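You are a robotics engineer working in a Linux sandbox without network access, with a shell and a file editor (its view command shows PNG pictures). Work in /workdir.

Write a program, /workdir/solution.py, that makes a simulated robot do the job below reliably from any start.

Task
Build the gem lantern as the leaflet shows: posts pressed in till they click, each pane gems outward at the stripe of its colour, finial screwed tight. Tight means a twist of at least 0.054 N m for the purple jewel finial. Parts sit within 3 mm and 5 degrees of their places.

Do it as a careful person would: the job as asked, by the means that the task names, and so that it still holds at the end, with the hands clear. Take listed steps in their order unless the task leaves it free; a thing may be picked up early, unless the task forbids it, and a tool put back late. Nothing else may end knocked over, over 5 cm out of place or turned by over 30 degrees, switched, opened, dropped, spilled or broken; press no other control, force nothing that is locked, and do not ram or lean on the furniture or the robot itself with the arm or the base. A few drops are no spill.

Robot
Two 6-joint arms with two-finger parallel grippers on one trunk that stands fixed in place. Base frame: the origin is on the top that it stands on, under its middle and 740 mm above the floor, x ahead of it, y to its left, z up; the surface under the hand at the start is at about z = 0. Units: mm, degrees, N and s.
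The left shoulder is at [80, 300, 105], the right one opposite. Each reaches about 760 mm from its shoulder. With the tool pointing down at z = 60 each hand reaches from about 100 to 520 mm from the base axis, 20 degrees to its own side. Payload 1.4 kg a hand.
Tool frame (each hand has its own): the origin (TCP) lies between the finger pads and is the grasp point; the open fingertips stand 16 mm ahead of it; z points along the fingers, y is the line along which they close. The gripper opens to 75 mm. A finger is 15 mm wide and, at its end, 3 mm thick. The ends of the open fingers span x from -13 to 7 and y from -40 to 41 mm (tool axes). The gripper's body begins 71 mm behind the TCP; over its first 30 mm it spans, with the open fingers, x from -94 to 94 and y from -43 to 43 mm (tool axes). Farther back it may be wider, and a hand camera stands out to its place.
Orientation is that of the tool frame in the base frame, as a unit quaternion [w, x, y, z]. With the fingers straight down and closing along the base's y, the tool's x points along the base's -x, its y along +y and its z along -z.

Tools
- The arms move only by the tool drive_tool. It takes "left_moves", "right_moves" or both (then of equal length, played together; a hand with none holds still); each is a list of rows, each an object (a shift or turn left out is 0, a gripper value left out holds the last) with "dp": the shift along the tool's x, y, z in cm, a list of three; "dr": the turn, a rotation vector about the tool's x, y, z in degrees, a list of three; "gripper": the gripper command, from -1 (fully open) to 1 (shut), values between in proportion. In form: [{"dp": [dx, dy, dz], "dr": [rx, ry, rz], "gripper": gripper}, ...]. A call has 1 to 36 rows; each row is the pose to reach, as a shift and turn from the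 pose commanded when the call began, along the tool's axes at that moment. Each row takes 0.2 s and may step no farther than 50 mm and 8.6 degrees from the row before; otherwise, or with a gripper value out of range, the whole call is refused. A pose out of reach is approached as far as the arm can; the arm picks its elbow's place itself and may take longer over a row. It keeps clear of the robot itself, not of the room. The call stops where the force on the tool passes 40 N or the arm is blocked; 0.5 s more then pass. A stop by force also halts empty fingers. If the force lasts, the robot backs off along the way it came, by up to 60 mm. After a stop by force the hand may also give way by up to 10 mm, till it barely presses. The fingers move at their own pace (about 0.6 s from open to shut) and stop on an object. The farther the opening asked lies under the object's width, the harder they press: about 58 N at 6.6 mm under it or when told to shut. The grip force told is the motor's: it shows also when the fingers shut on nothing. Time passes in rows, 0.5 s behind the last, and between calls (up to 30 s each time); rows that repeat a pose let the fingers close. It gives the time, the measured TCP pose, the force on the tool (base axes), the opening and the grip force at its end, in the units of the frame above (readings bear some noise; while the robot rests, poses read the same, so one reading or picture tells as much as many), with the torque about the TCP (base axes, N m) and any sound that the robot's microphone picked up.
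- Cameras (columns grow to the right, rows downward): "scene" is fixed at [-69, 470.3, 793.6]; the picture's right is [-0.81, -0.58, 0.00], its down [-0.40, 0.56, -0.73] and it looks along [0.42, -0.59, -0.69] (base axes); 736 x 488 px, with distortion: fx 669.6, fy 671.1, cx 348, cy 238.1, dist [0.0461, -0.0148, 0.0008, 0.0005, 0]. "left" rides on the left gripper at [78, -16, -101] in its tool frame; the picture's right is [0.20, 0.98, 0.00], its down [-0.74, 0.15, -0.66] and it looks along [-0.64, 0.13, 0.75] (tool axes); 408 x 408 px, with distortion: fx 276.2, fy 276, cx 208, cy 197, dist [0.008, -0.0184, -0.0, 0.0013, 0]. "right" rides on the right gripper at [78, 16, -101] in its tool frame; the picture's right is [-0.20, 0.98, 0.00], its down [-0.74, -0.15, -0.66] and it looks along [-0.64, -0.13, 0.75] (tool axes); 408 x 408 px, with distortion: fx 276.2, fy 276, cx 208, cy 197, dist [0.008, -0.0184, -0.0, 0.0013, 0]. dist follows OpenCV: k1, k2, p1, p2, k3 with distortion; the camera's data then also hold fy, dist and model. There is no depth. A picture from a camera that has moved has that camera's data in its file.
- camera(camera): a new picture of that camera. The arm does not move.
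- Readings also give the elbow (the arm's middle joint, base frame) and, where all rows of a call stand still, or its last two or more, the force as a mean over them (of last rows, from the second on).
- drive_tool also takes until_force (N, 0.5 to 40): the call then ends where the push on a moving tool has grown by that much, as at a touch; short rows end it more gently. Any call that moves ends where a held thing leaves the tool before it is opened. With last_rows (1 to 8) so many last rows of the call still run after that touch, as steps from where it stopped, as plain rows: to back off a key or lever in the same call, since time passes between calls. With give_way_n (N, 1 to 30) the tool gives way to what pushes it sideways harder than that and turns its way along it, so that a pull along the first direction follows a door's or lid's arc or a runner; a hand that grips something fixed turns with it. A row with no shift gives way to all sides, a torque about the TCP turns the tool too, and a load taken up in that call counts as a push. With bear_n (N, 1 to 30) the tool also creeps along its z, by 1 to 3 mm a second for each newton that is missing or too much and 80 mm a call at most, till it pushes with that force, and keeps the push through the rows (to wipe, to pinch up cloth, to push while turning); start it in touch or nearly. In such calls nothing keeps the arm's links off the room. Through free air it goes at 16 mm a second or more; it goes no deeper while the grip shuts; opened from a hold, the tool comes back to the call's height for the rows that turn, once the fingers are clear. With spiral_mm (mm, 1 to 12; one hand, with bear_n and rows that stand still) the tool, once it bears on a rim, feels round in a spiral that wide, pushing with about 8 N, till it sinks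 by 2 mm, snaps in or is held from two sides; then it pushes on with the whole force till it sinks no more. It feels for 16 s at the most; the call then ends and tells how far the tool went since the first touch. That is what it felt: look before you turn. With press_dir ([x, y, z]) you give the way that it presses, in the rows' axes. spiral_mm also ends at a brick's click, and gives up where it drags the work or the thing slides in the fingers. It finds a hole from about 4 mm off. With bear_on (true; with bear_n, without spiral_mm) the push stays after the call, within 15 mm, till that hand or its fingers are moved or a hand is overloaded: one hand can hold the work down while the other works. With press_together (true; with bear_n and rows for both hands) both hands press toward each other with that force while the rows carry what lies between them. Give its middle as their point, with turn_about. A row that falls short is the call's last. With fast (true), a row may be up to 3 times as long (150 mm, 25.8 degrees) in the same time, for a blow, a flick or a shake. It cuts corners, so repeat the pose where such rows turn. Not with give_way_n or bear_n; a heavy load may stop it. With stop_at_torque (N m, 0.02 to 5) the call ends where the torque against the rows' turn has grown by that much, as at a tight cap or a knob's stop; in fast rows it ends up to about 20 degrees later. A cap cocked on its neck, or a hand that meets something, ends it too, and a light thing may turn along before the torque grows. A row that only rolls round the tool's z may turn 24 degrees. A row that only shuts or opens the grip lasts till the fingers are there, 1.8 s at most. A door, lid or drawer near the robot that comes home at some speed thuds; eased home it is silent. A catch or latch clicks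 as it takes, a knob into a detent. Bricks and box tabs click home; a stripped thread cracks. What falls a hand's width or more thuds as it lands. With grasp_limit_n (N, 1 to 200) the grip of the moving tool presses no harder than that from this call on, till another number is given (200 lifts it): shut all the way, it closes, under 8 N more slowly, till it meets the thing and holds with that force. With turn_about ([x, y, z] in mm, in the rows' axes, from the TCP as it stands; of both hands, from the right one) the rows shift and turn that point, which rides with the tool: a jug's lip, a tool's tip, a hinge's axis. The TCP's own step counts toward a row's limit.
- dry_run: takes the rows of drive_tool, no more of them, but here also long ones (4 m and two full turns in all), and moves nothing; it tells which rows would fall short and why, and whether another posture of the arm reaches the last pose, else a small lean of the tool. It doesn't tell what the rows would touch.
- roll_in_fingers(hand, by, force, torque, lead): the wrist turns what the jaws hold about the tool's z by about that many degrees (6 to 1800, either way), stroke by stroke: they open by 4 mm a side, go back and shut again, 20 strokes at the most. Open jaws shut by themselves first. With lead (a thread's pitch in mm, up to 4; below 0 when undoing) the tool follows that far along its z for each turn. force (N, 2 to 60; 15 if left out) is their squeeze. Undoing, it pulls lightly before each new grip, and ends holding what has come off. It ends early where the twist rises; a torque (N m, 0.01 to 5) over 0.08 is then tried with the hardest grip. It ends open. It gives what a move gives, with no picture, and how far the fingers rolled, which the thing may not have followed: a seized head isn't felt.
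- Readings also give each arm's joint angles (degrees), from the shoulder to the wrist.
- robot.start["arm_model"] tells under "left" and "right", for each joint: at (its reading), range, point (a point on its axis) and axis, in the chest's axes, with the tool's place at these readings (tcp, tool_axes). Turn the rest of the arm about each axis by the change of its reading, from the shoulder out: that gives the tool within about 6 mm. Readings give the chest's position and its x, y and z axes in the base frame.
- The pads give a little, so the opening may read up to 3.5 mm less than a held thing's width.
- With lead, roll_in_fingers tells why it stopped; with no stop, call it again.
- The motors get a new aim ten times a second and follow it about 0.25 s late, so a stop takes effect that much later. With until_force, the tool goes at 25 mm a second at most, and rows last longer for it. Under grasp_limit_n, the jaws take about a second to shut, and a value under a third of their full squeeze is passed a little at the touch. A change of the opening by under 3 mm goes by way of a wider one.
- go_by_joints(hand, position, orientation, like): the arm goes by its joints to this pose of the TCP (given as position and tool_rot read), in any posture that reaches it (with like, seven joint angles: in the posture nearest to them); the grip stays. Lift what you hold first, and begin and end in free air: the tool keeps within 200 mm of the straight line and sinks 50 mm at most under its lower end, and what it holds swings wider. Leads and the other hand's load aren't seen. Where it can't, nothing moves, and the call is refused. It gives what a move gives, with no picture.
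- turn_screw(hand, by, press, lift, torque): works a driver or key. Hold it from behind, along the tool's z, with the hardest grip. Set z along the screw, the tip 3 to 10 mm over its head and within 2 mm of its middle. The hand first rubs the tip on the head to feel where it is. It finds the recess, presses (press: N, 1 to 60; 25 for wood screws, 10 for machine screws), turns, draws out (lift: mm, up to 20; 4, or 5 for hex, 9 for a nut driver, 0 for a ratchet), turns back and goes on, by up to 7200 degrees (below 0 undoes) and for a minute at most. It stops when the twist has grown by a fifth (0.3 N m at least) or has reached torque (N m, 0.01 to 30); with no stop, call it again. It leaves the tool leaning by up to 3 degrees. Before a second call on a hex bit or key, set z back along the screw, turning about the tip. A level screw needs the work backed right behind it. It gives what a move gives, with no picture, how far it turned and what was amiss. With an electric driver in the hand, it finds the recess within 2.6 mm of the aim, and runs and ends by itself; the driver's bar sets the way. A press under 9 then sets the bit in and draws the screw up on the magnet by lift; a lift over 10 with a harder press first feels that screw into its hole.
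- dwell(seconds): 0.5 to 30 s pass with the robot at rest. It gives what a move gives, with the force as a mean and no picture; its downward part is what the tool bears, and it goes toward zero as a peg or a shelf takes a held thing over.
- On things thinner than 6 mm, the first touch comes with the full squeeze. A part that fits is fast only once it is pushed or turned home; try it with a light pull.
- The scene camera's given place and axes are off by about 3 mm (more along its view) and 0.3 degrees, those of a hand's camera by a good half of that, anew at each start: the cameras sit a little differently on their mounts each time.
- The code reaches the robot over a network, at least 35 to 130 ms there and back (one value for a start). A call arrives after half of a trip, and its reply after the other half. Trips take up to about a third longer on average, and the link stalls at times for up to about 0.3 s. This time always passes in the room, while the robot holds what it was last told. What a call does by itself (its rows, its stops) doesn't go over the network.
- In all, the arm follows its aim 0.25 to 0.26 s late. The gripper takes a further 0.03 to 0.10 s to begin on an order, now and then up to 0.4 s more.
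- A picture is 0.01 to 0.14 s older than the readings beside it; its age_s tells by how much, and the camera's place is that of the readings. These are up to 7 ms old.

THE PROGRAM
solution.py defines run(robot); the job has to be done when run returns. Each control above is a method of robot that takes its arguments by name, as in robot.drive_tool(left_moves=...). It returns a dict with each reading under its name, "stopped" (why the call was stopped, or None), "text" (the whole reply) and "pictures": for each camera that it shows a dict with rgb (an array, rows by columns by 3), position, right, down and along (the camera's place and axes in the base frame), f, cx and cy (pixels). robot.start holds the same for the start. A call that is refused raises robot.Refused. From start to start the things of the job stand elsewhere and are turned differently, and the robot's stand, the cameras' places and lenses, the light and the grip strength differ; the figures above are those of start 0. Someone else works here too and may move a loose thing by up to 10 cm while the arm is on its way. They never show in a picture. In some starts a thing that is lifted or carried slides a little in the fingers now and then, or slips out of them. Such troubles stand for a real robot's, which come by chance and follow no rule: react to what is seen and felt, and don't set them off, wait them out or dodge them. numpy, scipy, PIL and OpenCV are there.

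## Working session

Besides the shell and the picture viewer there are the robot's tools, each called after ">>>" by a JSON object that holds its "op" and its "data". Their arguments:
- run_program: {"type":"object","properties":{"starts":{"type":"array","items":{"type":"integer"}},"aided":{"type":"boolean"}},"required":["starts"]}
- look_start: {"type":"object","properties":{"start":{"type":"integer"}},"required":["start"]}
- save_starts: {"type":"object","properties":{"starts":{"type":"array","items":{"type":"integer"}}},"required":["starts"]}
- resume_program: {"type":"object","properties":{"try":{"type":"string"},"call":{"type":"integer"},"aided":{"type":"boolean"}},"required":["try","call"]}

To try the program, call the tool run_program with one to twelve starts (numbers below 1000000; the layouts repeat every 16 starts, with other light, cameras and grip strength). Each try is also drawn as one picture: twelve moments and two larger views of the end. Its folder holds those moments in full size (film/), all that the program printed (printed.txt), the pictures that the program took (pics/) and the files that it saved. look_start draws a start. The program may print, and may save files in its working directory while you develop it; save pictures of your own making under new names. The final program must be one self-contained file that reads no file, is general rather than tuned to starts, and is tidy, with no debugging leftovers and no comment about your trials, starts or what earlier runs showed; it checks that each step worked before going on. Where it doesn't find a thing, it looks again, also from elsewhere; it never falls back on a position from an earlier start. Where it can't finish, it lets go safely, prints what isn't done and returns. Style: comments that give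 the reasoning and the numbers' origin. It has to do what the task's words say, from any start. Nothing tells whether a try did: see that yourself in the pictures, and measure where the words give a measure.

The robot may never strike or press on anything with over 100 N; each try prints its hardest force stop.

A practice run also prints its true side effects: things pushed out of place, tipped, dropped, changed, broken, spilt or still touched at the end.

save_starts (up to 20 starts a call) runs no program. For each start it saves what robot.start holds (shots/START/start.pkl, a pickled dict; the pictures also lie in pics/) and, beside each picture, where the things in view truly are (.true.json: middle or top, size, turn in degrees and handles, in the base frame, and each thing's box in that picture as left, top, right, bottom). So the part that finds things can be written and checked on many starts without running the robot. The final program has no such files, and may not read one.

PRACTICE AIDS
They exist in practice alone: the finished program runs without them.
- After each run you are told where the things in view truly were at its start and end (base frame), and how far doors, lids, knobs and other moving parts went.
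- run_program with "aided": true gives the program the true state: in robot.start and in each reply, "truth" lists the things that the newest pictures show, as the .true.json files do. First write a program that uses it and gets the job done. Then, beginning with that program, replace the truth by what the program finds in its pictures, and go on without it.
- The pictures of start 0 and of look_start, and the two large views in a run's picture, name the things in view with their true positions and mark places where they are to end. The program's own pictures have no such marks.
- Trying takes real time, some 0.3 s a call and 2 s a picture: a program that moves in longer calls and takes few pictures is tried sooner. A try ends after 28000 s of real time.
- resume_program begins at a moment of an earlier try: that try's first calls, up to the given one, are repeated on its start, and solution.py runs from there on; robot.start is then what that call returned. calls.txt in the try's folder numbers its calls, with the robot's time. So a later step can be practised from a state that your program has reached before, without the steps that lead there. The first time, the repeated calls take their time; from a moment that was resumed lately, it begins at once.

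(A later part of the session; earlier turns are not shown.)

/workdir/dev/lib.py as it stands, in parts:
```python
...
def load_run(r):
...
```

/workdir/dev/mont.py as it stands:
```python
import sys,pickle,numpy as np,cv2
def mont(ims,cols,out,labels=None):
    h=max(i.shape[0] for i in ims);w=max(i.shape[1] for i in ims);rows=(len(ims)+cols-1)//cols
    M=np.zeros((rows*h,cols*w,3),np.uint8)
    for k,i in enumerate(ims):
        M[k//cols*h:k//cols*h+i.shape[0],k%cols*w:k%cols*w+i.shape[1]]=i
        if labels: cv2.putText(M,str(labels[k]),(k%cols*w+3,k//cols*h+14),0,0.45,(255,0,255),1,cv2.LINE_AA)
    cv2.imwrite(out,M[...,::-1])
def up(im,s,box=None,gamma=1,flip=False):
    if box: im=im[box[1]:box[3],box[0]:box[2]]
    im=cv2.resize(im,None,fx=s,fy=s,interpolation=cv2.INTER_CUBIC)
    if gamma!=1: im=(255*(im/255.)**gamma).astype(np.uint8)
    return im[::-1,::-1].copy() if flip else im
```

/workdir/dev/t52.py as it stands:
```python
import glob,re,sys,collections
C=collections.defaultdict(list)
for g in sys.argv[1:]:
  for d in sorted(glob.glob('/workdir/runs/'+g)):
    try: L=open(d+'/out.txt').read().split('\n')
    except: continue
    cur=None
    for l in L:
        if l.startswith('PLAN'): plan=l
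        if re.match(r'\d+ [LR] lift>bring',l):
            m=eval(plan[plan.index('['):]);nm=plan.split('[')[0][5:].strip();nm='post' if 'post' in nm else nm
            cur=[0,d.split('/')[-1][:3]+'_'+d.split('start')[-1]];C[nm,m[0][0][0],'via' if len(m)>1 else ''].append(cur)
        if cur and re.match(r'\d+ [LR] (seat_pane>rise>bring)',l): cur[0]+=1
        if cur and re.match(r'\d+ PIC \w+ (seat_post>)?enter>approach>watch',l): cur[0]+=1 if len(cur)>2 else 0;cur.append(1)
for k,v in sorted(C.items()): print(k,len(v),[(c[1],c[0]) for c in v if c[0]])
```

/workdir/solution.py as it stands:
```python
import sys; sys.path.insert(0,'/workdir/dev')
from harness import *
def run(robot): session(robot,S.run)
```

```bash
cd /workdir; ls; ls runs 2>/dev/null | tail -30; cat dev/use.sh; wc -l src/*.py
```

```text
dev
frozen
pics
runs
shots
solution.py
src
start0
tmp
037_start130
037_start131
037_start132
037_start133
037_start134
037_start135
037_start136
037_start137
037_start138
037_start139
038_start244
039_start131
040_start140
040_start141
040_start142
040_start143
040_start147
040_start148
040_start149
040_start150
040_start151
040_start70
042_start140
042_start207
042_start209
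042_start223
042_start237
042_start282
042_start364
042_start373
#!/bin/bash
# use.sh [RUN N] | final : freezes src and writes solution.py
cd /workdir; rm -rf frozen; cp -r src frozen
if [ "$1" = final ]; then cat src/*.py > solution.py
else
echo "import sys; sys.path.insert(0,'/workdir/dev')
from harness import *" > solution.py
if [ -n "$1" ]; then echo "def run(robot): resumed(robot,'$1',$2)" >> solution.py; else echo "def run(robot): session(robot,S.run)" >> solution.py; fi
fi
cat src/*.py > tmp/whole.py; python -m pyflakes tmp/whole.py 2>/dev/null || python tmp/whole.py
    13 src/00_head.py
   140 src/10_geom.py
   168 src/20_shapes.py
   184 src/30_vision.py
   302 src/40_world.py
   116 src/50_room.py
   234 src/60_arm.py
   203 src/70_find.py
   269 src/75_scout.py
   170 src/80_plan.py
   341 src/85_handle.py
   140 src/90_screw.py
   106 src/95_run.py
  2386 total
```

```bash
cd /workdir; cat dev/mv.py; cat dev/lg.sh; python dev/mv.py '042_start207' 2>&1 | tail -30
```

```text
"""lists true moves of things while no hand holds anything"""
import sys,re,glob
for d in sorted(glob.glob('/workdir/runs/'+sys.argv[1])):
    last='';out=[]
    try: f=open(d+'/out.txt')
    except: continue
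    for l in f:
        if re.match(r'\d+ ',l): last=l
        if 'TRUE' in l and not re.search(r'bring|hover|approach|lower|settle|stroke|release|enter|twists|grip',last): out.append(' '.join(last.split()[:4])[:70]+' '+re.sub(' +',' ',l.strip()))
    print('==',d.split('/')[-1]);print('\n'.join(out[:8]))
#!/bin/bash
# lg.sh RUN from to [grep -v pattern]
awk -v a=$2 -v b=$3 '/^[0-9]+ /{n=$1} n>=a&&n<=b' /workdir/runs/$1/out.txt | grep -vE "${4:-^CK}" | sed -E 's/ dcam \[[^]]*\]//; s/ sd\[[^]]*\]//; s/ +/ /g; s/\[ /[/g' | cut -c1-${W:-190}
== 042_start207
```

```bash
cd /workdir; cat dev/harness.py; cat dev/lib.py
```

```text
"""development wrapper: logs calls, pictures and beliefs"""
import glob,pickle,sys,os,time,types,traceback,json
import numpy as np
def load():
    src=''.join(open(f).read() for f in sorted(glob.glob('/workdir/frozen/*.py')))
    fn=os.path.abspath('all.py') if '/runs/' in os.getcwd() else '/workdir/tmp/all.py'
    open(fn,'w').write(src)
    m=types.ModuleType('sol');sys.modules['sol']=m;exec(compile(src,fn,'exec'),m.__dict__);return m
S=load()
np.set_printoptions(precision=1,suppress=True,linewidth=200)
def fmt(P): return '%s r%s'%(S.at(P).round(1),np.r_[np.degrees(P[:2,2]),S.yaw_of(P)].round(1))
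class Rec:
    def __init__(s,robot,start=None,n0=0):
        s.r=robot;s.start=start or robot.start;s.Refused=robot.Refused;s.n=n0;s.world=None;s.truth={};s.open=None;s.file=open('rec2.pkl','wb');s.t=0
        s.note(robot.start);s.t0=time.time();pickle.dump(s.start,open('start.pkl','wb'))
    def note(s,r):
        for t in r.get('truth') or []:
            if isinstance(t,dict) and 'name' in t and 'centre' in t:
                o=s.truth.get(t['name']);s.truth[t['name']]=t
                if o and 'post' not in t['name'] and (np.abs(np.subtract(o['centre'],t['centre'])).max()>1.5 or abs(o.get('tilt',0)-t.get('tilt',0))>2):
                    O=[b for n,b in s.truth.items() if 'project board' in n][0]['centre']
                    print('   TRUE',t['name'],np.array(t['centre'])-[O[0]-35,O[1],0],t.get('yaw'),t.get('tilt'))
    def flush(s):
        if s.open is not None:
            w=s.world;d=s.open;s.open=None
            d['cam']=w.camera(S.Picture(d['camera'],d['data']));d['parts']={p.name:w.pose(p) for p in w.known()};d['belief']=belief(w)
            d['data']={k:v for k,v in d['data'].items() if k!='rgb'};pickle.dump(('pic',d),s.file);s.file.flush()
    def __getattr__(s,name):
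        def call(**kw):
            s.flush()
            r=getattr(s.r,name)(**kw);s.n+=1
            who='>'.join(f.name for f in traceback.extract_stack() if f.filename.endswith('all.py') and f.name not in('run','drive','snap','build','attempt','install','advance','seat'))
            pickle.dump(('log',(s.n,name,kw,{k:v for k,v in r.items() if k!='pictures'})),s.file)
            if name=='camera':
                c=kw['camera'];s.open=dict(n=s.n,camera=c,data=r['pictures'][c],truth=r.get('truth'),who=who);print(s.n,'PIC',c,who)
            else:
                h=kw.get('hand') or ('left' if 'left_moves' in kw else 'right');s.t=r['time_s']
                extra=[l for l in r['text'].split('\n') if not l.startswith(('left_','right_','chest','time_s','head','left joints','right joints'))]
                f=r.get(h+'_mean force',r[h+'_contact_force'])
                print(s.n,h[0].upper(),who,len(kw.get(h+'_moves',[])),' '.join('%s=%s'%(k,v) for k,v in kw.items() if 'moves' not in k and 'dir' not in k),'t%.0f'%r['time_s'],np.array(r[h+'_position']),'F',np.array(f),'tz %.2f'%r[h+'_ft_torque'][2],'w',r[h+'_width'],'g%.0f'%r[h+'_gripper_force'],'STOP '+r['stopped'] if r['stopped'] else '',' '.join(extra)[:300])
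            s.note(r)
            return r
        return call
def enc(v):
    if isinstance(v,S.Part): return ('part',v.name)
    if isinstance(v,S.Spot): return ('spot',[enc(x) for x in v])
    return v
def dec(w,v):
    if isinstance(v,tuple) and v and v[0]=='part': return [q for q in w.parts if q.name==v[1]][0]
    if isinstance(v,tuple) and v and v[0]=='spot': return S.Spot(*[dec(w,x) for x in v[1]])
    return v
def belief(w):
    return dict(state=w.state.copy(),spread=w.spread.astype(np.float64),mount=dict(w.mount),told=dict(w.told),joints=dict(w.joints),width=dict(w.width),
        parts=[{k:enc(v) for k,v in p.__dict__.items() if k!='shape'} for p in w.parts])
def restore(w,b):
    w.state=b['state'].copy();w.spread=b['spread'].copy();w.mount=dict(b['mount']);w.told=dict(b['told']);w.joints=dict(b['joints']);w.width=dict(b['width'])
    for p,d in zip(w.parts,b['parts']): p.__dict__.update({k:dec(w,v) for k,v in d.items()})
def spy(owner,name,after=None,before=None):
    f=getattr(owner,name,None)
    if f is None: return
    def g(*a,**k):
        if before: before(*a,**k)
        r=f(*a,**k)
        if after: after(r,*a,**k)
        return r
    setattr(owner,name,g)
def instrument(rec):
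    W=S.World;init=W.__init__;meas=W.measure
    def i2(self,robot): init(self,robot);rec.world=self
    def m2(self,picture,part=None,*a,**k):
        c0=self.camera(picture)
        sh=meas(self,picture,part,*a,**k)
        if sh is not None:
            print('      ',part.name if part else 'board','%.2f'%sh,(fmt(self.pose(part))+' sd%s'%np.sqrt(np.diag(self.spread)[self.slot[part]]) if part else ''),'dcam',S.at(self.camera(picture))-S.at(c0),'own %s'%self.state[self.slot[part]] if part and part.hand else '')
        return sh
    W.__init__=i2;W.measure=m2
    spy(S,'plan',lambda r,w,p,g:print('PLAN',p.name,[(m.hand,round(float(m.cost),1),round(180-S.tilt_of(m.grasp))) for m in r]))
    spy(S,'misfit',lambda r,w,p,g:r<3 and print('SEATED',p.name,r<=1,round(r,2),fmt(S.inv(w.pose(g.base)@g.pose)@w.pose(p))))
    spy(S.Transfer,'lift_off',lambda r,T:print('     LIFT_OFF',r))
    spy(S.Transfer,'strain',lambda r,T,h:print('     strain at %.1f: %.1f slack %.1f'%(h,r,T.slack),S.at(S.inv(T.goal())@T.world.pose(T.part))))
    spy(S.Transfer,'on_stud',lambda r,T:print('     ON_STUD',r))
    spy(S.Scout,'examine',lambda r,s,p,P:print('EXAMINED',p.name,r,fmt(P),fmt(s.world.pose(p)) if r else ''))
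    spy(S,'fits_at',lambda r,v,p,x:print('     fits',p.name,x,[(round(float(f.merit),1),round(f.share,2),round(S.tilt_of(f.pose))) for f in r[:3]]))
    spy(S.Builder,'advance',before=lambda B,p,g:checkpoint(rec,str(rec.n),B.arms))
    spy(S.Screw,'__init__',before=lambda s,w,arms:checkpoint(rec,str(rec.n),arms))
    spy(S.Scout,'get_bearings',lambda r,s:checkpoint(rec,str(rec.n),s.arms))
def session(robot,body,start=None,n0=0):
    out=sys.stdout;sys.stdout=open('out.txt','w',1)
    def p2(*a): print('!',*a);print(rec.n,*a,file=out)
    S.print=p2
    rec=Rec(robot,start,n0);instrument(rec);c0=time.process_time()
    try: body(rec)
    except Exception: traceback.print_exc(file=sys.stdout);print(traceback.format_exc()[-400:],file=out)
    rec.flush();rec.file.close()
    print('calls',rec.n,'real %.0f'%(time.time()-rec.t0),'cpu %.0f'%(time.process_time()-c0),file=out)
    sys.stdout=out
def true_pose(rec,part):
    O=[t for n,t in rec.truth.items() if 'project board' in n][0]['centre']
    t=[t for n,t in rec.truth.items() if part.name in n]
    if t: return S.shift(np.array(t[0]['centre'])-[O[0]-35,O[1],0])@S.yawed(t[0]['yaw'])@S.shift(0,0,-t[0]['size'][2]/2)
def checkpoint(rec,name,arms):
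    rec.flush();os.makedirs('ck',exist_ok=True);pickle.dump(dict(n=rec.n,belief=belief(rec.world),aims={h:a.aim for h,a in arms.items()},truth=rec.truth),open(f'ck/{name}.pkl','wb'));print('CK',name)
def resumed(robot,run,n,body=None):
    d=glob.glob('/workdir/runs/'+run)[0];c=pickle.load(open(f'{d}/ck/{n}.pkl','rb'))
    def b(rec):
        rec.truth={**c['truth'],**rec.truth}
        B=S.Builder(rec);restore(B.world,c['belief'])
        for h,a in B.arms.items(): a.aim=c['aims'][h]
        if body: return body(rec,B)
        S.Builder=lambda robot:B;S.run(rec)
    session(robot,b,pickle.load(open(d+'/start.pkl','rb')),c['n'])
def with_drops(names,seed=0):
    """test aid: opens the gripper once on the way for each of these parts"""
    todo=set(names);follow=S.Arm.follow
    def f(arm,path,width=None):
        p=arm.load()
        if p and p.name in todo:
            todo.discard(p.name);rng=np.random.default_rng([seed,len(todo),int(abs(arm.world.state).sum()*1000)])
            t=rng.uniform(0.05,1);k=max(int(len(path)*t),3);follow(arm,path[:k]);print('! TESTDROP',p.name,round(t,2),fmt(arm.world.pose(p)))
            arm.grip(S.GRIPS[p.kind].width+14);arm.grip(0,rows=6)
        return follow(arm,path,width)
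    S.Arm.follow=f
def with_shove(rec,when,way,off=4):
    """test aid: the left hand pushes the plinth away behind the program's back"""
    B1=S.Builder(rec);w1=B1.world;q0=dict(w1.joints);B1.scout.get_bearings()
    def sync(src,dst):
        dst.world.hear(src.world.reply)
        for a in dst.arms.values(): a.relax()
    def shove():
        a=B1.arms['left'];back=w1.joints['left'].copy();d=S.unit(np.r_[way,0]);n=np.cross(S.UP,d)
        p0=-d*84+n*off+[0,0,26];p1=p0+d*(14+S.norm(way));to=p0-S.at(w1.links('left')[0]);yaw=np.degrees(np.arctan2(to[1],to[0]))
        P=lambda p:S.hold(p,yaw,12)
        a.travel(P(p0+[0,0,45]),10);a.line(P(p0),10);a.line(P(p1),5,touching=True);a.relax();a.line(P(p1-8*d+[0,0,60]),10)
        w1.forget(w1.plinth);a.travel(back,75);print('! TESTSHOVE',when,way)
    if when=='early': shove()
    for h,a in B1.arms.items(): a.travel(S.TUCKED);a.follow(S.joint_path([w1.joints[h],S.raised(q0[h],20),q0[h]])[0],75)
    rec.flush();B2=S.Builder(rec);todo=[1]
    def once(*a,**k):
        if todo: todo.pop();sync(B2,B1);shove();sync(B1,B2)
    spy(S.Scout,'find_board',lambda r,s,p:sync(B1,B2) if B2.world.reply is rec.start else 0)
    if when=='calibrate': spy(S.Scout,'calibrate',before=once)
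    if when=='carry': spy(S.Transfer,'hover',before=once)
    S.Builder=lambda robot:B2;S.run(rec)
import glob,pickle,sys
exec(compile(''.join(open(f).read() for f in sorted(glob.glob('/workdir/src/*.py'))).replace('self.count = len(keep)','self.count = len(keep); self.kept = keep'),'/workdir/tmp/all.py','exec'))
open('/workdir/tmp/all.py','w').write(''.join(open(f).read() for f in sorted(glob.glob('/workdir/src/*.py'))))
from mont import mont,up
np.set_printoptions(precision=2,suppress=True,linewidth=170)
def overlay(pic,cam,scene,s=3,box=None,gamma=.7,bodies=None):
    im=up(pic.rgb,s,None,gamma).copy()
    for b,(sh,_) in enumerate(scene):
        if PAINTS[sh.solids[0].paint]=='robot' or (bodies is not None and b not in bodies): continue
        e=Edges(pic,cam,scene,b)
        if not e.count: continue
        e.search(5);ok=e._kernel(np.zeros(6),0.9).max(-1)>.2
        for p,o in zip(e.pixel,ok):
            cv2.circle(im,tuple(np.round(((p+.5)*s-.5)*8).astype(int).tolist()),max(6,int(2.5*s)),(0,255,255) if o else (255,0,0),-1,cv2.LINE_AA,3)
    if box is not None:
        box=[int(max(0,b*s)) for b in box];im=im[box[1]:box[3],box[0]:box[2]]
    return im[::-1,::-1].copy() if pic.camera!='scene' else im
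def fit_rel(pic,cam,scene,body,sig,movecam):
    "independent fit; moves the camera (movecam) or the body"
    sh,pose=scene[body];c=carry(pose,sh.middle)
    if movecam:
        J=np.eye(6);d=c-at(cam);J[:3,3:]=np.radians(np.cross(np.eye(3),d).T);S=J@np.diag(np.square(sig))@J.T
    else: S=np.diag(np.square(sig))*1.
    tot=np.zeros(6);sc=list(scene)
    for it in range(4):
        e=Edges(pic,cam,sc,body)
        if e.count<8: return None,0,None
        m=e.best_move(-tot,S,it==0);tot+=m
        M=shift(m[:3])@pivot(e.centre,turn(m[3:]))
        if movecam: cam=inv(M)@cam
        else: sc[body]=(sh,M@sc[body][1])
    return (cam if movecam else sc[body][1]),e.share(m),e
MOUNT0={h:np.array([[SIDE[h]*0.2034,-0.7385,-0.6428,77.6],[0.9791,SIDE[h]*0.1534,SIDE[h]*0.1335,-SIDE[h]*16.2],[0,-0.6565,0.7543,-100.6],[0,0,0,1]]) for h in HANDS}
def truth_things(s):
    import json
    T={}
    for c in ['scene','left','right']:
        for t in json.load(open(f'/workdir/shots/{s%16}/pics/000_{c}.true.json'))['things']: T[(t['name'],tuple(t.get('centre',[0])))]=t
    return list(T.values())
def static_scene(s):
    O=[t for t in truth_things(s) if 'plinth' in t['name']][0]['centre'];B=shift(O[0],O[1],0)
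    sc=[(BOARD,B)]+[(POST,B@shift(RACK_X,y,RACK_TOP)) for y in RACK_Y]
    sc+=[(pane_shape(c),B@shift(HOLDER_X,y,BOARD_TOP)@yawed(180)@about(1,2.)) for c,y in zip(('blue','yellow','green','red'),HOLDER_Y)]
    for t in truth_things(s):
        for k,sh,h in (('candle',CANDLE,57),('roof',ROOF,62),('finial',FINIAL,32)):
            if k in t['name']: sc.append((sh,shift(t['centre'])@yawed(t['yaw'])@shift(0,0,-h/2)))
    return sc
def own_mask(h,cam,w=75):
    T=cam@inv(MOUNT0[h]);return [(FINGER_MASK[s],T@shift(0,s*w/2,0)) for s in(-1,1)]+[(PALM_MASK,T)]
def edge_report(views,body,R=3.5,minn=15,filt=None):
    "views: (pic,cam,scene); prints for each model edge where the pictures put it"
    acc={}
    for p,cam,sc in views:
        b=body(sc) if callable(body) else body
        if b is None: continue
        sh,pose=sc[b];e=Edges(p,cam,sc,b)
        if not e.count: continue
        e.search(8)
        for i,k in enumerate(e.kept): acc.setdefault(sh.line[k],[]).append((e.rate[i,:3]@pose[:3,:3],e.offset[i],e.strength[i]))
    for ln in sorted(acc):
        v=acc[ln]
        if len(v)<minn: continue
        mid=sh.point[sh.line==ln].mean(0);d=sh.along[ln]
        if filt and not filt(sh.solid[ln],mid,d): continue
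        A,O,S=map(np.array,zip(*v));a=unit(np.cross(d,np.eye(3)[np.argmin(abs(d))]));b=np.cross(d,a)
        g=np.arange(-R,R+.01,.2);G=np.array([x*a+y*b for x in g for y in g])
        sc=np.array([np.log1p((S*np.exp(-.5*((O-(A@m)[:,None])/.6)**2)).max(1)/.08).mean() for m in G])-0.01*norm(G)**2
        m=G[sc.argmax()];w=np.linalg.eigvalsh(unit(A).T@unit(A)/len(A))
        print(sh.solid[ln],'mid',mid.round(1),'dir',d.round(1),'->',(mid+m).round(1),'n',len(v),'sc %.1f cond %.2f'%(sc.max(),w[1]**.5))
class FakeRobot:
    def __init__(s,start): s.start=start
class Lazy(dict):
    def __missing__(s,k):
        from PIL import Image
        return np.array(Image.open(s['file']))
def load_run(r):
    d=(glob.glob(f'/workdir/runs/{r}') or sorted(glob.glob(f'/workdir/runs/{r}*')))[0]
    if glob.glob(d+'/rec.pkl'): R=pickle.load(open(d+'/rec.pkl','rb'))
    else:
        R=dict(pics=[],log=[]);f=open(d+'/rec2.pkl','rb')
        while True:
            try: k,v=pickle.load(f)
            except Exception: break
            R['pics' if k=='pic' else 'log'].append(v)
        files=[g for g in sorted(glob.glob(d+'/pics/*.png'),key=lambda g:int(g.split('/')[-1].split('_')[0])) if '/000_' not in g]
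        for v,g in zip(R['pics'],files): v['data']=Lazy(v['data'],file=g)
    R['start']=pickle.load(open(d+'/start.pkl','rb'));R['dir']=d;return R
def dec(w,v):
    if isinstance(v,tuple) and v and v[0]=='part': return [q for q in w.parts if q.name==v[1]][0]
    if isinstance(v,tuple) and v and v[0]=='spot': return Spot(*[dec(w,x) for x in v[1]])
    return v
def world_of(R,b):
    w=World(FakeRobot(R['start']))
    w.state=b['state'].copy();w.spread=b['spread'].copy();w.mount=dict(b['mount']);w.told=dict(b['told']);w.joints=dict(b['joints']);w.width=dict(b['width'])
    for p,q in zip(w.parts,b['parts']): p.__dict__.update({k:dec(w,v) for k,v in q.items()})
    return w
def world_at(R,n):
    d=[d for d in R['pics'] if d['n']<=n][-1];return world_of(R,d['belief']),Picture(d['camera'],d['data'])
def world_ck(R,n): return world_of(R,pickle.load(open(R['dir']+f'/ck/{n}.pkl','rb'))['belief'])
def ideal_world(s):
    w=World(FakeRobot(pickle.load(open(f'/workdir/shots/{s}/start.pkl','rb'))));T=truth_things(s)
    O=[t for t in T if 'plinth' in t['name']][0]['centre'];w.put(w.stand,shift(-O[0],-O[1],0),[0]*6)
    w.put(w.plinth,shift(0,0,33),[.1]*6)
    for p,y in zip(w.posts,RACK_Y): w.put(p,shift(RACK_X,y,RACK_TOP),[.1]*6)
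    for c,y in zip(("blue", "yellow", "green", "red"), HOLDER_Y): w.put(w.panes[c],shift(HOLDER_X, y, BOARD_TOP) @ yawed(180)@about(1,2.),[.1]*6)
    t=[t for t in T if 'gem lantern leaflet' in t['name']]
    w.put(w.leaflet,w.pose(w.stand)@shift(t[0]['centre'][:2],0)@yawed(t[0]['yaw']+90)@shift(-96,0,0) if t else shift(215,20,0),[.1]*6)
    return w
def tune(make,par,views,sig,rounds=3,steps=(-1.2,-.6,-.25,.25,.6,1.2),fixed=()):
    "views: (pic,cam,scene) with the body first"
    def score(par):
        sh=make(**par);t=0
        for p,cam,sc in views:
            e=Edges(p,cam,[(sh,sc[0][1])]+sc[1:],0)
            if e.count: e.search(3);t+=(e.score(np.zeros(6),.6)-1.2*e.vote.sum())
        return t
    for r in range(rounds):
        sh=make(**par);shs=[]
        for p,cam,sc in views:
            sc[0]=(sh,sc[0][1]);P,s,e=fit_rel(p,cam,sc,0,sig,False);shs.append(round(s,2))
            if P is not None: sc[0]=(sh,P)
        best=score(par);print(shs,round(best))
        for k in par:
            if k in fixed: continue
            c=[(score({**par,k:par[k]+d}),par[k]+d) for d in steps]+[(best,par[k])]
            best,par[k]=max(c)
        print({k:round(v,2) for k,v in par.items()})
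    return par
sys.modules.setdefault('sol',sys.modules[__name__])
```

```bash
cd /workdir; cat > dev/t70.py <<'E'
from lib import *
R=load_run(sys.argv[1]);last=None
for n,name,kw,r in R['log']:
    for t in r.get('truth') or []:
        if isinstance(t,dict) and 'project board' in t.get('name',''):
            v=(tuple(t['centre']),t['yaw'])
            if v!=last: print(n,name,v);last=v
E
cd dev; python t70.py 042_start207; cd ..; python dev/ck.py '042*'; cd dev; python t52.py '042*'; python t62.py '042*'
```

```text
1 drive_tool ((345.0, -205.0, 16.0), -90.0)
270 drive_tool ((344.0, -205.0, 16.0), -90.0)
271 drive_tool ((341.0, -206.0, 16.0), -91.0)
42_start140 11 worst shift (1.2, 'yellow gem pane') yaw 1.0 tilt 1
42_start207 11 worst shift (1.4, 'post01') yaw 1.0 tilt 0
42_start209 11 worst shift (1.0, 'post10') yaw 1.0 tilt 0
42_start223 11 worst shift (1.1, 'battery candle') yaw 1.0 tilt 1
42_start237 11 worst shift (1.1, 'battery candle') yaw 1.0 tilt 0
42_start282 11 worst shift (1.3, 'red gem pane') yaw 1.0 tilt 1
42_start364 11 worst shift (1.1, 'battery candle') yaw 1.0 tilt 1
42_start373 11 worst shift (1.2, 'yellow gem pane') yaw 1.0 tilt 1
('blue pane', 'l', '') 4 []
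('blue pane', 'l', 'via') 4 []
('blue pane', 'r', '') 4 []
('candle', 'l', '') 2 []
('candle', 'r', '') 6 []
('finial', 'r', '') 8 []
('finial', 'r', 'via') 1 []
('green pane', 'r', '') 8 []
('post', 'l', '') 15 [('042_373', 1)]
('post', 'r', '') 17 []
('red pane', 'r', '') 8 []
('roof', 'r', '') 8 []
('yellow pane', 'l', '') 3 []
('yellow pane', 'l', 'via') 1 []
('yellow pane', 'r', '') 5 []
candle [(0, 3, 1.0), (0.5, 2, 1.0), (0.8, 3, 1.0)]
post [(0, 10, 1.0), (0.5, 16, 0.94), (0.8, 5, 1.0), (1.2, 2, 0.5)]
roof [(0, 3, 1.0), (0.5, 2, 1.0), (0.8, 3, 1.0)]
```

```bash
cd /workdir; dev/lg.sh 042_start207 255 285
```

```text
255 R seat_pane>land>lower>line 3 t482 [357.2 -194.5 103.6] F [0.8 0.1 0.4] tz -0.01 w 3.3 g57 
 strain at 2.0: -0.4 slack 0.0 [-0.2 -1.4 1.5]
256 R seat_pane>land>lower>line 4 t484 [357.2 -194.3 102.6] F [1.6 -0.9 5. ] tz 0.01 w 3.3 g57 
 strain at 0.0: 2.2 slack 0.0 [-0.2 -1.2 0.5]
257 R seat_pane>land>lower>line 4 t485 [356.7 -194. 102.1] F [0.7 -0.9 9.8] tz 0.01 w 3.3 g57 
 strain at -2.0: 5.2 slack 0.0 [-0.5 -0.9 -0.1]
258 R release>grip 3 t486 [357.5 -193.8 100.1] F [-0.6 -0.3 1.9] tz 0.00 w 16.5 g0 
259 R release>line 11 t489 [357.2 -194.2 154.4] F [-0.1 -0.1 -0. ] tz 0.01 w 16.5 g0 
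260 PIC right release>sight>look
 board 0.76 
 blue pane 0.95 [45.5 -0.1 33.7] r[-0.1 -0.1 -0. ] 
SEATED blue pane True 0.26 [-0.1 0.1 0.7] r[-0.1 -0.1 -0.2]
SEATED blue pane True 0.26 [-0.1 0.1 0.7] r[-0.1 -0.1 -0.2]
PLAN red pane [('right', 2.7, 5)]
PLAN green pane [('right', 1.0, 20)]
PLAN green pane [('right', 1.0, 20)]
PLAN red pane [('right', 2.7, 5)]
261 PIC scene check_loose_parts>check_plinth>look
 board 0.89 
 roof 0.85 [-119.6 -278.2 6.8] r[-4.9 -1. 28.2] 
 roof 0.85 [-119.5 -278.2 6.6] r[-4.9 -1. 28.2] 
 finial 0.90 [-25. -412.6 1.7] r[-1.4 -2.4 10.1] 
 finial 0.83 [-24.8 -412.6 1.8] r[-1.9 -1.9 8.3] 
PLAN red pane [('right', 2.7, 5)]
262 R pick>travel>follow 33 t500 [402.2 -495.9 130.8] F [-0.1 0. 0.5] tz 0.00 w 16.5 g0 
263 PIC right pick>sight>look
 board 0.58 
 red pane 1.00 [92.8 -310.5 9. ] r[-1.3 -0. -179.9] 
264 R pick>line 3 t501 [398.1 -498. 130.7] F [2.9 -1.6 0.7] tz 0.02 w 16.5 g0 
265 R pick>line 11 until_force=12 t504 [397.1 -498.3 79.9] F [2.5 -1.8 0.7] tz -0.03 w 16.5 g0 
266 PIC right pick>sight>look
 board 0.62 
 red pane 0.45 [92.8 -310.4 9. ] r[-1.2 -0. -179.9] 
 red pane 0.74 [87.4 -313.2 9.1] r[-0.7 1.8 170. ] 
267 R pick>settle>line 5 t506 [395.8 -499.8 79.9] F [3. -1.6 0.4] tz 0.08 w 16.4 g0 
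268 R pick>settle>line 3 t507 [397.4 -499.8 79.1] F [0.1 0.4 -0.1] tz 0.04 w 16.4 g0 
269 R pick>settle>line 3 t509 [397.3 -499.3 78.3] F [0.8 -0.4 0.4] tz 0.04 w 16.4 g0 
270 R pick>grip 6 grasp_limit_n=200 t511 [395.4 -500.1 78. ] F [2.1 -2.5 4.3] tz 1.24 w 4.0 g57 
 TRUE red gem pane [91. -309. 58.] -90.0 3
271 R lift>bring 11 t513 [394.8 -501. 109.1] F [-0.3 0.3 -0.7] tz 0.04 w 3.5 g58 
 TRUE blue gem pane [43. -2. 82.] 89.0 0
 TRUE yellow gem pane [-3. 45. 82.] 179.0 0
 TRUE green gem pane [88. -191. 58.] -91.0 2
 TRUE red gem pane [87. -311. 89.] -99.0 1
 TRUE black lantern roof [-128. -277. 38.] 28.0 5
 TRUE black lantern plinth [-3. -1. 21.] -90.0 0
 TRUE lantern project board [35. 0. 16.] -91.0 0
272 R seat_pane>hover>travel>follow 20 t519 [258.2 -179.9 221.3] F [1.2 -0.5 0.7] tz 0.02 w 3.5 g57 
 TRUE red gem pane [-45. 3. 196.] -90.0 10
273 PIC right seat_pane>hover>watch>look
 TRUE battery candle [0. 0. 54.] -80.0 0
 plinth 0.96 [-0.2 -0.5 33. ] r[0. 0. -0.] 
 board 0.91 
 red pane 0.91 [-38.1 4.5 148.9] r[-9.7 -1.8 179.8] own [0.3 0.5 0.2 -0.1 1.4 0.1]
 red pane 0.91 [-37.8 4.2 146.8] r[-9.8 -2.4 -180. ] own [-0.9 0.3 2.1 -0.2 2. 0. ]
 red pane 0.91 [-38.2 4.8 149.7] r[-9.7 -1.8 179.7] own [0.7 0.6 -0.6 -0.1 1.4 0.2]
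 red pane 0.91 [-37.8 4.3 147.1] r[-9.8 -2.3 179.9] own [-0.7 0.3 1.9 -0.2 1.9 0.1]
 red pane 0.82 [-37.5 3.2 143.9] r[-9.8 -1.4 179.9] own [-0.9 0.2 5.4 -0.2 1. 0.1]
 red pane 0.84 [-37.2 2.3 141. ] r[-9.6 -0.9 179.9] own [-1.4 0.1 8.4 -0. 0.5 -0. ]
 red pane 0.82 [-36.9 1.3 137.9] r[-9.5 -0.2 179.9] own [-1.8 0.1 11.8 0.1 -0.2 -0. ]
274 PIC scene seat_pane>hover>look
 plinth 0.94 [-0.6 0.5 33. ] r[0. 0. 0.1] 
 board 0.68 
275 R seat_pane>thread_pane>settle>line 4 t521 [250.6 -187.7 214. ] F [0.7 0.6 0.3] tz -0.02 w 3.5 g57 
 TRUE red gem pane [-52. -2. 189.] -89.0 10
276 R seat_pane>thread_pane>settle>line 3 t522 [252. -186.8 216.5] F [-0.8 0.6 -1.5] tz -0.01 w 3.5 g57 
 TRUE red gem pane [-51. 0. 191.] -89.0 11
277 R seat_pane>thread_pane>through>bring 6 t524 [250.2 -186.2 207.5] F [0.7 0.4 0.8] tz 0.03 w 3.5 g57 
 TRUE red gem pane [-52. -1. 182.] -89.0 10
 strain at 99.6: 0.4 slack 0.0 [2. -2.7 99.7]
278 R seat_pane>thread_pane>through>bring 14 t527 [252.3 -181.7 196.5] F [-0.7 -0.1 -0.6] tz -0.01 w 3.5 g57 
 TRUE red gem pane [-51. 1. 173.] -90.0 7
 strain at 90.0: -0.7 slack 0.0 [2.3 1.7 89.5]
279 R seat_pane>thread_pane>lower>line 7 t529 [257.1 -181.3 190.1] F [-0.7 0. -1. ] tz -0.04 w 3.5 g57 
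 TRUE red gem pane [-48. 2. 167.] -90.0 3
 strain at 84.0: -0.5 slack 0.0 [2.3 1.6 83.8]
280 PIC right seat_pane>slide_pane>watch>look
 plinth 0.99 [-0.6 0.5 33. ] r[0. 0. 0.2] 
 board 0.94 
 red pane 0.94 [-46. 0.4 117. ] r[-3.8 0.1 -179. ] own [-0.6 0.4 1.8 -0.1 1.9 -0. ]
 red pane 0.94 [-46. 1.4 116.5] r[-3.8 -0.5 -179.2] own [-0.4 0.4 2. -0.2 2.5 0.2]
 red pane 0.93 [-46. 0.3 117.7] r[-3.8 0.3 -179. ] own [-0.4 0.4 1.2 -0.1 1.7 -0. ]
 red pane 0.90 [-46. 1.6 115.5] r[-3.9 -1. -179.2] own [-0.8 0.3 3. -0.2 3. 0.1]
 red pane 0.95 [-45.9 1.9 113.8] r[-3.9 -1.6 -179.2] own [-1.3 0.2 4.4 -0.3 3.6 0.2]
 red pane 0.80 [-45.9 0.8 109.3] r[-3.8 -0.6 -179.3] own [-1.3 0.2 9.2 -0.1 2.6 0.3]
 red pane 0.84 [-45.8 0.7 107. ] r[-3.8 -0.7 -179.4] own [-1.6 0.1 11.5 -0.1 2.7 0.4]
281 R seat_pane>slide_pane>bring 18 until_force=10 t535 [260.5 -180.8 109.4] F [-0.1 -0.7 0.6] tz 0.01 w 3.5 g57 
 TRUE red gem pane [-45. 1. 88.] -90.0 1
282 R seat_pane>land>lower>line 4 t536 [260.8 -181.1 106.8] F [-1.7 -0.7 -0.1] tz -0.11 w 3.5 g58 
 TRUE red gem pane [-45. 1. 85.] -90.0 1
 strain at 2.0: -0.5 slack 0.0 [3.2 1.7 1.6]
283 R seat_pane>land>lower>line 4 t537 [260.7 -180.8 105.3] F [-1.1 -0.5 0.7] tz -0.04 w 3.5 g57 
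 strain at 0.0: 0.3 slack 0.0 [3.3 1.5 0. ]
284 R seat_pane>land>lower>line 4 t539 [260.5 -180.9 104. ] F [-1.2 -0.6 1.7] tz -0.08 w 3.5 g57 
 TRUE red gem pane [-45. 1. 82.] -90.0 1
 strain at -2.0: 1.3 slack 0.0 [3.5 1.6 -1.3]
285 R seat_pane>land>lower>line 4 t540 [260.5 -180.6 103.6] F [-0.4 -2. 9.8] tz -0.06 w 3.5 g57 
 strain at -4.0: 5.6 slack 0.0 [3.5 1.1 -1.7]
```

```bash
cd /workdir; cat src/85_handle.py
```

```text
# ---------------------------------------------------------------- picking and placing

# Where to try next when a part meets a rim: again where it is seen to belong, then round about.
RETRIES = [(0, 0), (0, 0), (0, 0), (1, 2), (-1, -2), (2, -1), (-2, 1),
           (0, 0), (-1.5, -3), (1.5, 3), (3, 0), (-3, 0)]


def misfit(world, part, spot):
    """How far a part is measured off a spot; 1 is the task's 3 mm or 5 degrees, less a margin for error."""
    error = inv(world.place(spot)) @ world.pose(part)
    if part.kind == "pane":  # its top shows best, and with that in both grooves, all of it is
        corners = np.array([[0, side * PANE_EDGE, PANE_HEIGHT] for side in (-1, 1)])
        return (np.abs(carry(error, corners) - corners) / [2.7, 9, 2.7]).max()
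    askew = 0 if part.kind in ("candle", "finial") else wrap(yaw_of(error), 90)
    return max(norm(carry(error, part.shape.middle) - part.shape.middle) / 2.7,
               np.hypot(tilt_of(error), askew) / 4)


class Transfer:
    """One hand takes one part to one spot."""

    def __init__(self, world, arm, part, move):
        self.world, self.arm, self.part, self.move = world, arm, part, move
        self.grasp, self.spot, self.grip = move.grasp, move.spot, GRIPS[part.kind]
        self.origin = spot_of(world, part)
        self.lean = 0.0
        self.slack = 0.0  # the strain that joint friction alone makes on the way down

    def run(self):
        try:
            self.pick()
            try:
                self.lift()
                self.seat()
            except Stuck:
                self.put_back()
                raise
            self.release()
        except Lost:
            self.back_off()
            raise

    def goal(self):
        return self.world.place(self.spot)

    def above(self, tool, pose):
        """The tool raised until its fingertips clear the part, if that stands at a pose."""
        depth = carry(pose, self.part.shape.corners)[:, 2].max() - carry(tool, [0, 0, 2 * PAD])[2]
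        return self.arm.reachable(shift(UP * max(depth + 12, 0)) @ tool)

    def sight(self):
        """The resting part's pose in a new picture; it is lost if its edges don't show."""
        share = self.world.track(self.world.look(self.arm.hand), self.part)
        if share is not None and share < 0.5:
            raise Lost(self.part)
        return self.world.pose(self.part)

    def missed(self):
        """The fingers didn't get round the part; another grasp is preferred next time."""
        self.part.failed.append(self.move)
        return Lost(self.part)

    def pick(self):
        world, arm, part = self.world, self.arm, self.part
        arm.travel(self.above(world.pose(part) @ self.grasp, world.pose(part)), self.grip.opening)
        rest = self.sight()
        arm.line(self.above(rest @ self.grasp, rest))
        for limit in (12, 22):  # a first stop may be joint friction
            stopped = arm.line(rest @ self.grasp, 10, touching=True, until_force=limit)
            rest = self.sight()
            if not stopped:
                break
        else:
            raise self.missed()
        arm.settle(rest @ self.grasp, within=1.0)
        self.origin = spot_of(world, part)
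        arm.grip(0, self.grip.squeeze, touching=True, rows=6)
        if not -3 < arm.width() - self.grip.width < 4:
            raise self.missed()
        # Flat pads set the part's place between them; along them it stays where it was seen.
        error = inv(arm.pose()) @ rest @ self.grasp
        error = shift(at(error) * [1, 0, 1]) @ turn(rotvec(error) * [0, 1, 0])
        world.attach(part, arm.hand, self.grasp @ inv(error), [0.6, 0.3, 0.6, 0.5, 0.8, 0.7])

    def lift(self):
        world = self.world
        rest, lift = world.place(self.origin), lift_from(self.origin)
        lean = best_lean(world, self.arm.hand, rest, lift, world.grasp(self.part))[0]
        self.bring([lifted(rest, lift * t, lean) for t in eased(int(lift / 6) + 4)])

    def bring(self, poses, touching=False, push=0, **options):
        """Leads the held part through poses, one to a row, pushing it down with some newtons."""
        grasp = self.world.grasp(self.part)
        aims = [self.arm.aim_for(pose @ grasp, -push * UP, at(pose)) for pose in poses]
        return self.arm.drive(self.arm.rows_to(aims[0], 6) + aims[1:] + aims[-1:] * 2,
                              touching=touching, **options)

    def hover(self, pose):
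        """Carries the part to a pose and looks how it sits in the fingers now."""
        world, arm = self.world, self.arm
        arm.travel(arm.reachable(pose @ world.grasp(self.part)))
        self.watch()
        world.measure(world.look("scene"), self.part)

    def watch(self):
        self.world.track_load(self.world.look(self.arm.hand), self.part)
        if self.spot.base and self.world.plinth_gone:
            raise Stuck("the plinth is not where it was")

    def offset(self):
        """Where the part is, seen from its goal."""
        return at(self.world.pose(self.part)) - at(self.goal())

    def over_spot(self):
        return norm(self.offset()[:2]) < 20

    def height(self):
        return self.offset()[2]

    def tool_at(self, height, aside=(0, 0)):
        return shift(aside, 0) @ lifted(self.goal(), height, self.lean) @ self.world.grasp(self.part)

    def align(self, height, aside=(0, 0)):
        self.arm.settle(self.tool_at(height, aside), at(inv(self.world.grasp(self.part))), 0.7)

    def strain(self, height):
        """By how many mm the part is held back from a height, with 3 N counted as another mm."""
        return self.height() - height + self.arm.force()[2] / 3

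    def lower(self, height, aside=(0, 0)):
        """Lowers the part gently; tells whether it got there without meeting anything."""
        self.arm.line(self.tool_at(height, aside), 3, touching=True)
        return self.strain(height) - self.slack < 3.2

    def approach(self, aside=(0, 0)):
        """Brings the part to just over the rim of its spot, with a last look on the way."""
        self.arm.line(self.tool_at(self.spot.depth + 7, aside), 6)
        self.watch()
        self.align(self.spot.depth + 3, aside)
        self.slack = max(self.arm.force()[2] / 3, 0)

    def clicked(self):
        """Whether a post's catch was heard to snap in, and not to pop out again."""
        return self.part.kind == "post" and self.arm.heard.rfind("snap") > self.arm.heard.rfind("pop")

    def enter(self, feel=False):
        """Gets the part past the rim of its spot, by short pecks or else by feeling round."""
        depth, self.arm.heard = self.spot.depth, ""
        drift = np.zeros(2)
        for retry in RETRIES:
            aside = retry - drift
            self.approach(aside)
            if (self.lower(depth - 3.5, aside) and self.lower(depth - 7, aside)) or self.clicked():
                return
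            # Friction and play in the joints lead the part astray, but the same way each time.
            self.watch()
            drift = np.clip(self.offset()[:2] - aside, -2, 2)
            if feel:
                self.align(depth + 3, retry - drift)
                self.arm.drive([self.arm.aim] * 3, touching=True, bear_n=4, spiral_mm=4,
                               press_dir=(-self.arm.pose()[2, :3]).tolist())
                self.arm.relax()
                if self.height() < depth - 5 or self.clicked():
                    return
        raise Stuck(f"the {self.part.name} doesn't go in")

    def land(self):
        """Lowers the part until it bears on something."""
        for height in (2, 0, -2, -4):
            if not self.lower(height):
                break

    def seat(self):
        if self.part.kind == "post" and self.spot.base:
            self.seat_post()
        elif self.part.kind == "pane" and self.spot.depth:
            self.seat_pane()
        elif self.spot.twist:
            self.seat_finial()
        else:
            self.hover(lifted(self.goal(), self.spot.depth + 16))
            if self.spot.depth:
                self.enter()
            else:
                self.approach()
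            self.land()

    def seat_post(self):
        self.hover(lifted(self.goal(), TENON + 14))
        self.enter(feel=True)
        self.lower(0.5)
        for force in (8, 14, 22, 30):  # the catch takes between 4 and 8 N
            if not self.clicked():
                pose = lifted(self.goal(), min(self.height(), 2))
                self.bring([pose], True, force)
                self.bring([pose], True)
        if not self.clicked():
            raise Stuck(f"{self.part.name} doesn't click")
        self.part.fast = True

    def seat_pane(self):
        world, arm = self.world, self.arm
        lift = lift_from(self.spot)
        self.lean = best_lean(world, arm.hand, self.goal(), lift, world.grasp(self.part))[0]
        self.hover(lifted(self.goal(), lift + 3, self.lean))
        for aside in RETRIES:
            if self.thread_pane(aside) and self.slide_pane():
                self.land()
                return
            self.rise()
            self.watch()
        raise Stuck(f"the {self.part.name} doesn't go in")

    def thread_pane(self, aside):
        """Gets the pane's lower corners into two grooves, one after the other.

        The pane has only half a mm to spare in width. Tipped by 6 degrees, its lower corner is
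        dipped into its groove and pushed home; that groove then guides the other corner in.
        A holder has no funnels, so there the other corner is also swung to and fro over its groove.
        """
        world, arm, depth = self.world, self.arm, self.spot.depth
        grasp = world.grasp(self.part)
        inward, sway = (2.5, 0) if self.spot.base else (4, 3)

        def cornered(side, height, tip, outward, swing):
            return (lifted(self.goal(), depth + height, self.lean)
                    @ shift(aside[0], 0.6 * aside[1] + side * outward, 0)
                    @ pivot([0, side * PANE_EDGE, 0], yawed(swing) @ about(0, -side * tip)))

        def through(*keys):
            steps = np.vstack([np.linspace(*pair, 5)[1:] for pair in itertools.pairwise(keys)])
            poses = [cornered(side, *step) for step in steps]
            self.bring(poses, True)
            return self.strain(at(poses[-1])[2] - at(self.goal())[2]) - self.slack

        over, dipped, home = (4, 6, -inward, 0), (-4.5, 6, -inward, 0), (-4.5, 6, 4, 0)
        side = max((-1, 1), key=lambda side: joint_room(
            world.joints_for(arm.hand, cornered(side, *over) @ grasp)))
        arm.settle(cornered(side, *over) @ grasp, at(inv(grasp)), 0.8)
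        self.slack = max(arm.force()[2] / 3, 0)
        if through(over, dipped) > 3.2:
            return False
        swings = [(-5, 1.5 - k, 4, sway * (-1)**k) for k in range(4)] if sway else [(-5, 0, 4, 0)]
        return through(dipped, home, *swings, (-10, 0, 2, 0)) < 5 and self.lower(depth - 16)

    def slide_pane(self):
        """Slides the pane down, if it is seen to stand in both grooves; tells whether it got there."""
        self.watch()
        edges = [[0, side * PANE_EDGE, 0] for side in (-1, 1)]
        if np.abs(carry(inv(self.goal()) @ self.world.pose(self.part), edges)[:, 0]).max() > 5:
            return False
        for limit in (10, 20):  # a first stop may be joint friction
            top = self.height()
            if not self.bring([lifted(self.goal(), top + (4 - top) * t, self.lean) for t in eased(16)],
                              True, until_force=limit):
                break
        return self.height() < 12

    def seat_finial(self):
        """Sets the finial on the stud and turns it, wobbling a little, until the thread takes."""
        for yaw in (-self.spot.twist, 0):
            self.hover(lifted(self.goal() @ yawed(yaw), STUD + 14))
        for wobble in (1.5, 3, 3, 4.5):
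            self.approach()
            self.lower(STUD - 1)
            pose = lifted(self.goal(), self.height() - 1)
            self.bring([shift(carry(yawed(720 * t), [wobble * np.sin(np.pi * t), 0, 0])) @ pose
                        @ yawed(-self.spot.twist * t) for t in np.linspace(0, 1, 18)], True, 4)
            if self.on_stud() or not self.lift_off():
                self.part.fast = True
                return
        raise Stuck("the finial doesn't take the thread")

    def on_stud(self):
        """Whether the stud holds the finial back when the hand is led 5 mm to either side."""
        pose, side = self.world.pose(self.part), self.arm.pose()[:3, 1]
        places = []
        for way in (5, -5):
            self.bring([shift(way * side) @ pose], True, 1.5)
            self.watch()
            places.append(self.offset() @ side)
        self.bring([pose], True, 4)
        return places[0] - places[1] < 3.5 and abs(np.mean(places)) < 2

    def lift_off(self):
        """Tells whether the finial comes off the stud. If the roof comes along, both go back down."""
        world = self.world
        pose, height = world.pose(self.part), self.height()
        self.bring([lifted(pose, TRAY_DEPTH - 2)], True)
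        before = world.belief()
        world.loosen(world.roof, [2, 2, 5, 1, 1, 1])
        world.look(self.arm.hand)
        if self.height() - height > (at(world.pose(self.part)) - at(pose))[2] / 2:
            return True
        world.return_to(before)
        self.bring([pose], True, 4)
        return False

    def rise(self):
        """Draws the held part straight out of its spot."""
        low, lift = self.height(), lift_from(self.spot)
        if low < lift and self.over_spot():
            self.bring([lifted(self.goal(), low + (lift - low) * t, self.lean)
                        for t in eased(int((lift - low) / 6) + 4)])

    def put_back(self):
        """Returns the part to where it was taken from, or else sets it down where it is."""
        try:
            self.rise()
            self.spot, self.lean = self.origin, 0.0
            if self.over_spot() and self.height() < max(self.spot.depth - 5, 5):
                self.land()
            else:
                self.seat()
        except Stuck:
            self.arm.set_down()
            raise Lost(self.part) from None
        self.release()

    def release(self):
        """Lets go, withdraws, and looks where the part has come to rest."""
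        world, arm, part = self.world, self.arm, self.part
        rest = lifted(self.goal(), THREAD) if self.spot.twist else self.goal()
        arm.grip(self.grip.opening, touching=True)
        arm.relax()
        world.put(part, rest, [1, 1, 1.5, 1, 1, 1.5], self.spot.base)
        world.loosen(world.plinth, [0.3, 0.3, 0, 0, 0, 0.2])
        arm.line(self.above(arm.pose(), rest), 10)
        self.sight()

    def back_off(self):
        """Withdraws the empty hand. A lost part is likeliest at the nearer end of its way."""
        world, arm, part = self.world, self.arm, self.part
        part.hint = min(self.origin, self.spot, key=lambda spot: norm(
            (at(world.place(spot)) - at(arm.pose()))[:2]))
        world.forget(part)
        arm.grip(self.grip.opening, touching=True)
        arm.relax()
        arm.line(self.above(arm.pose(), world.place(part.hint)), 10)
```

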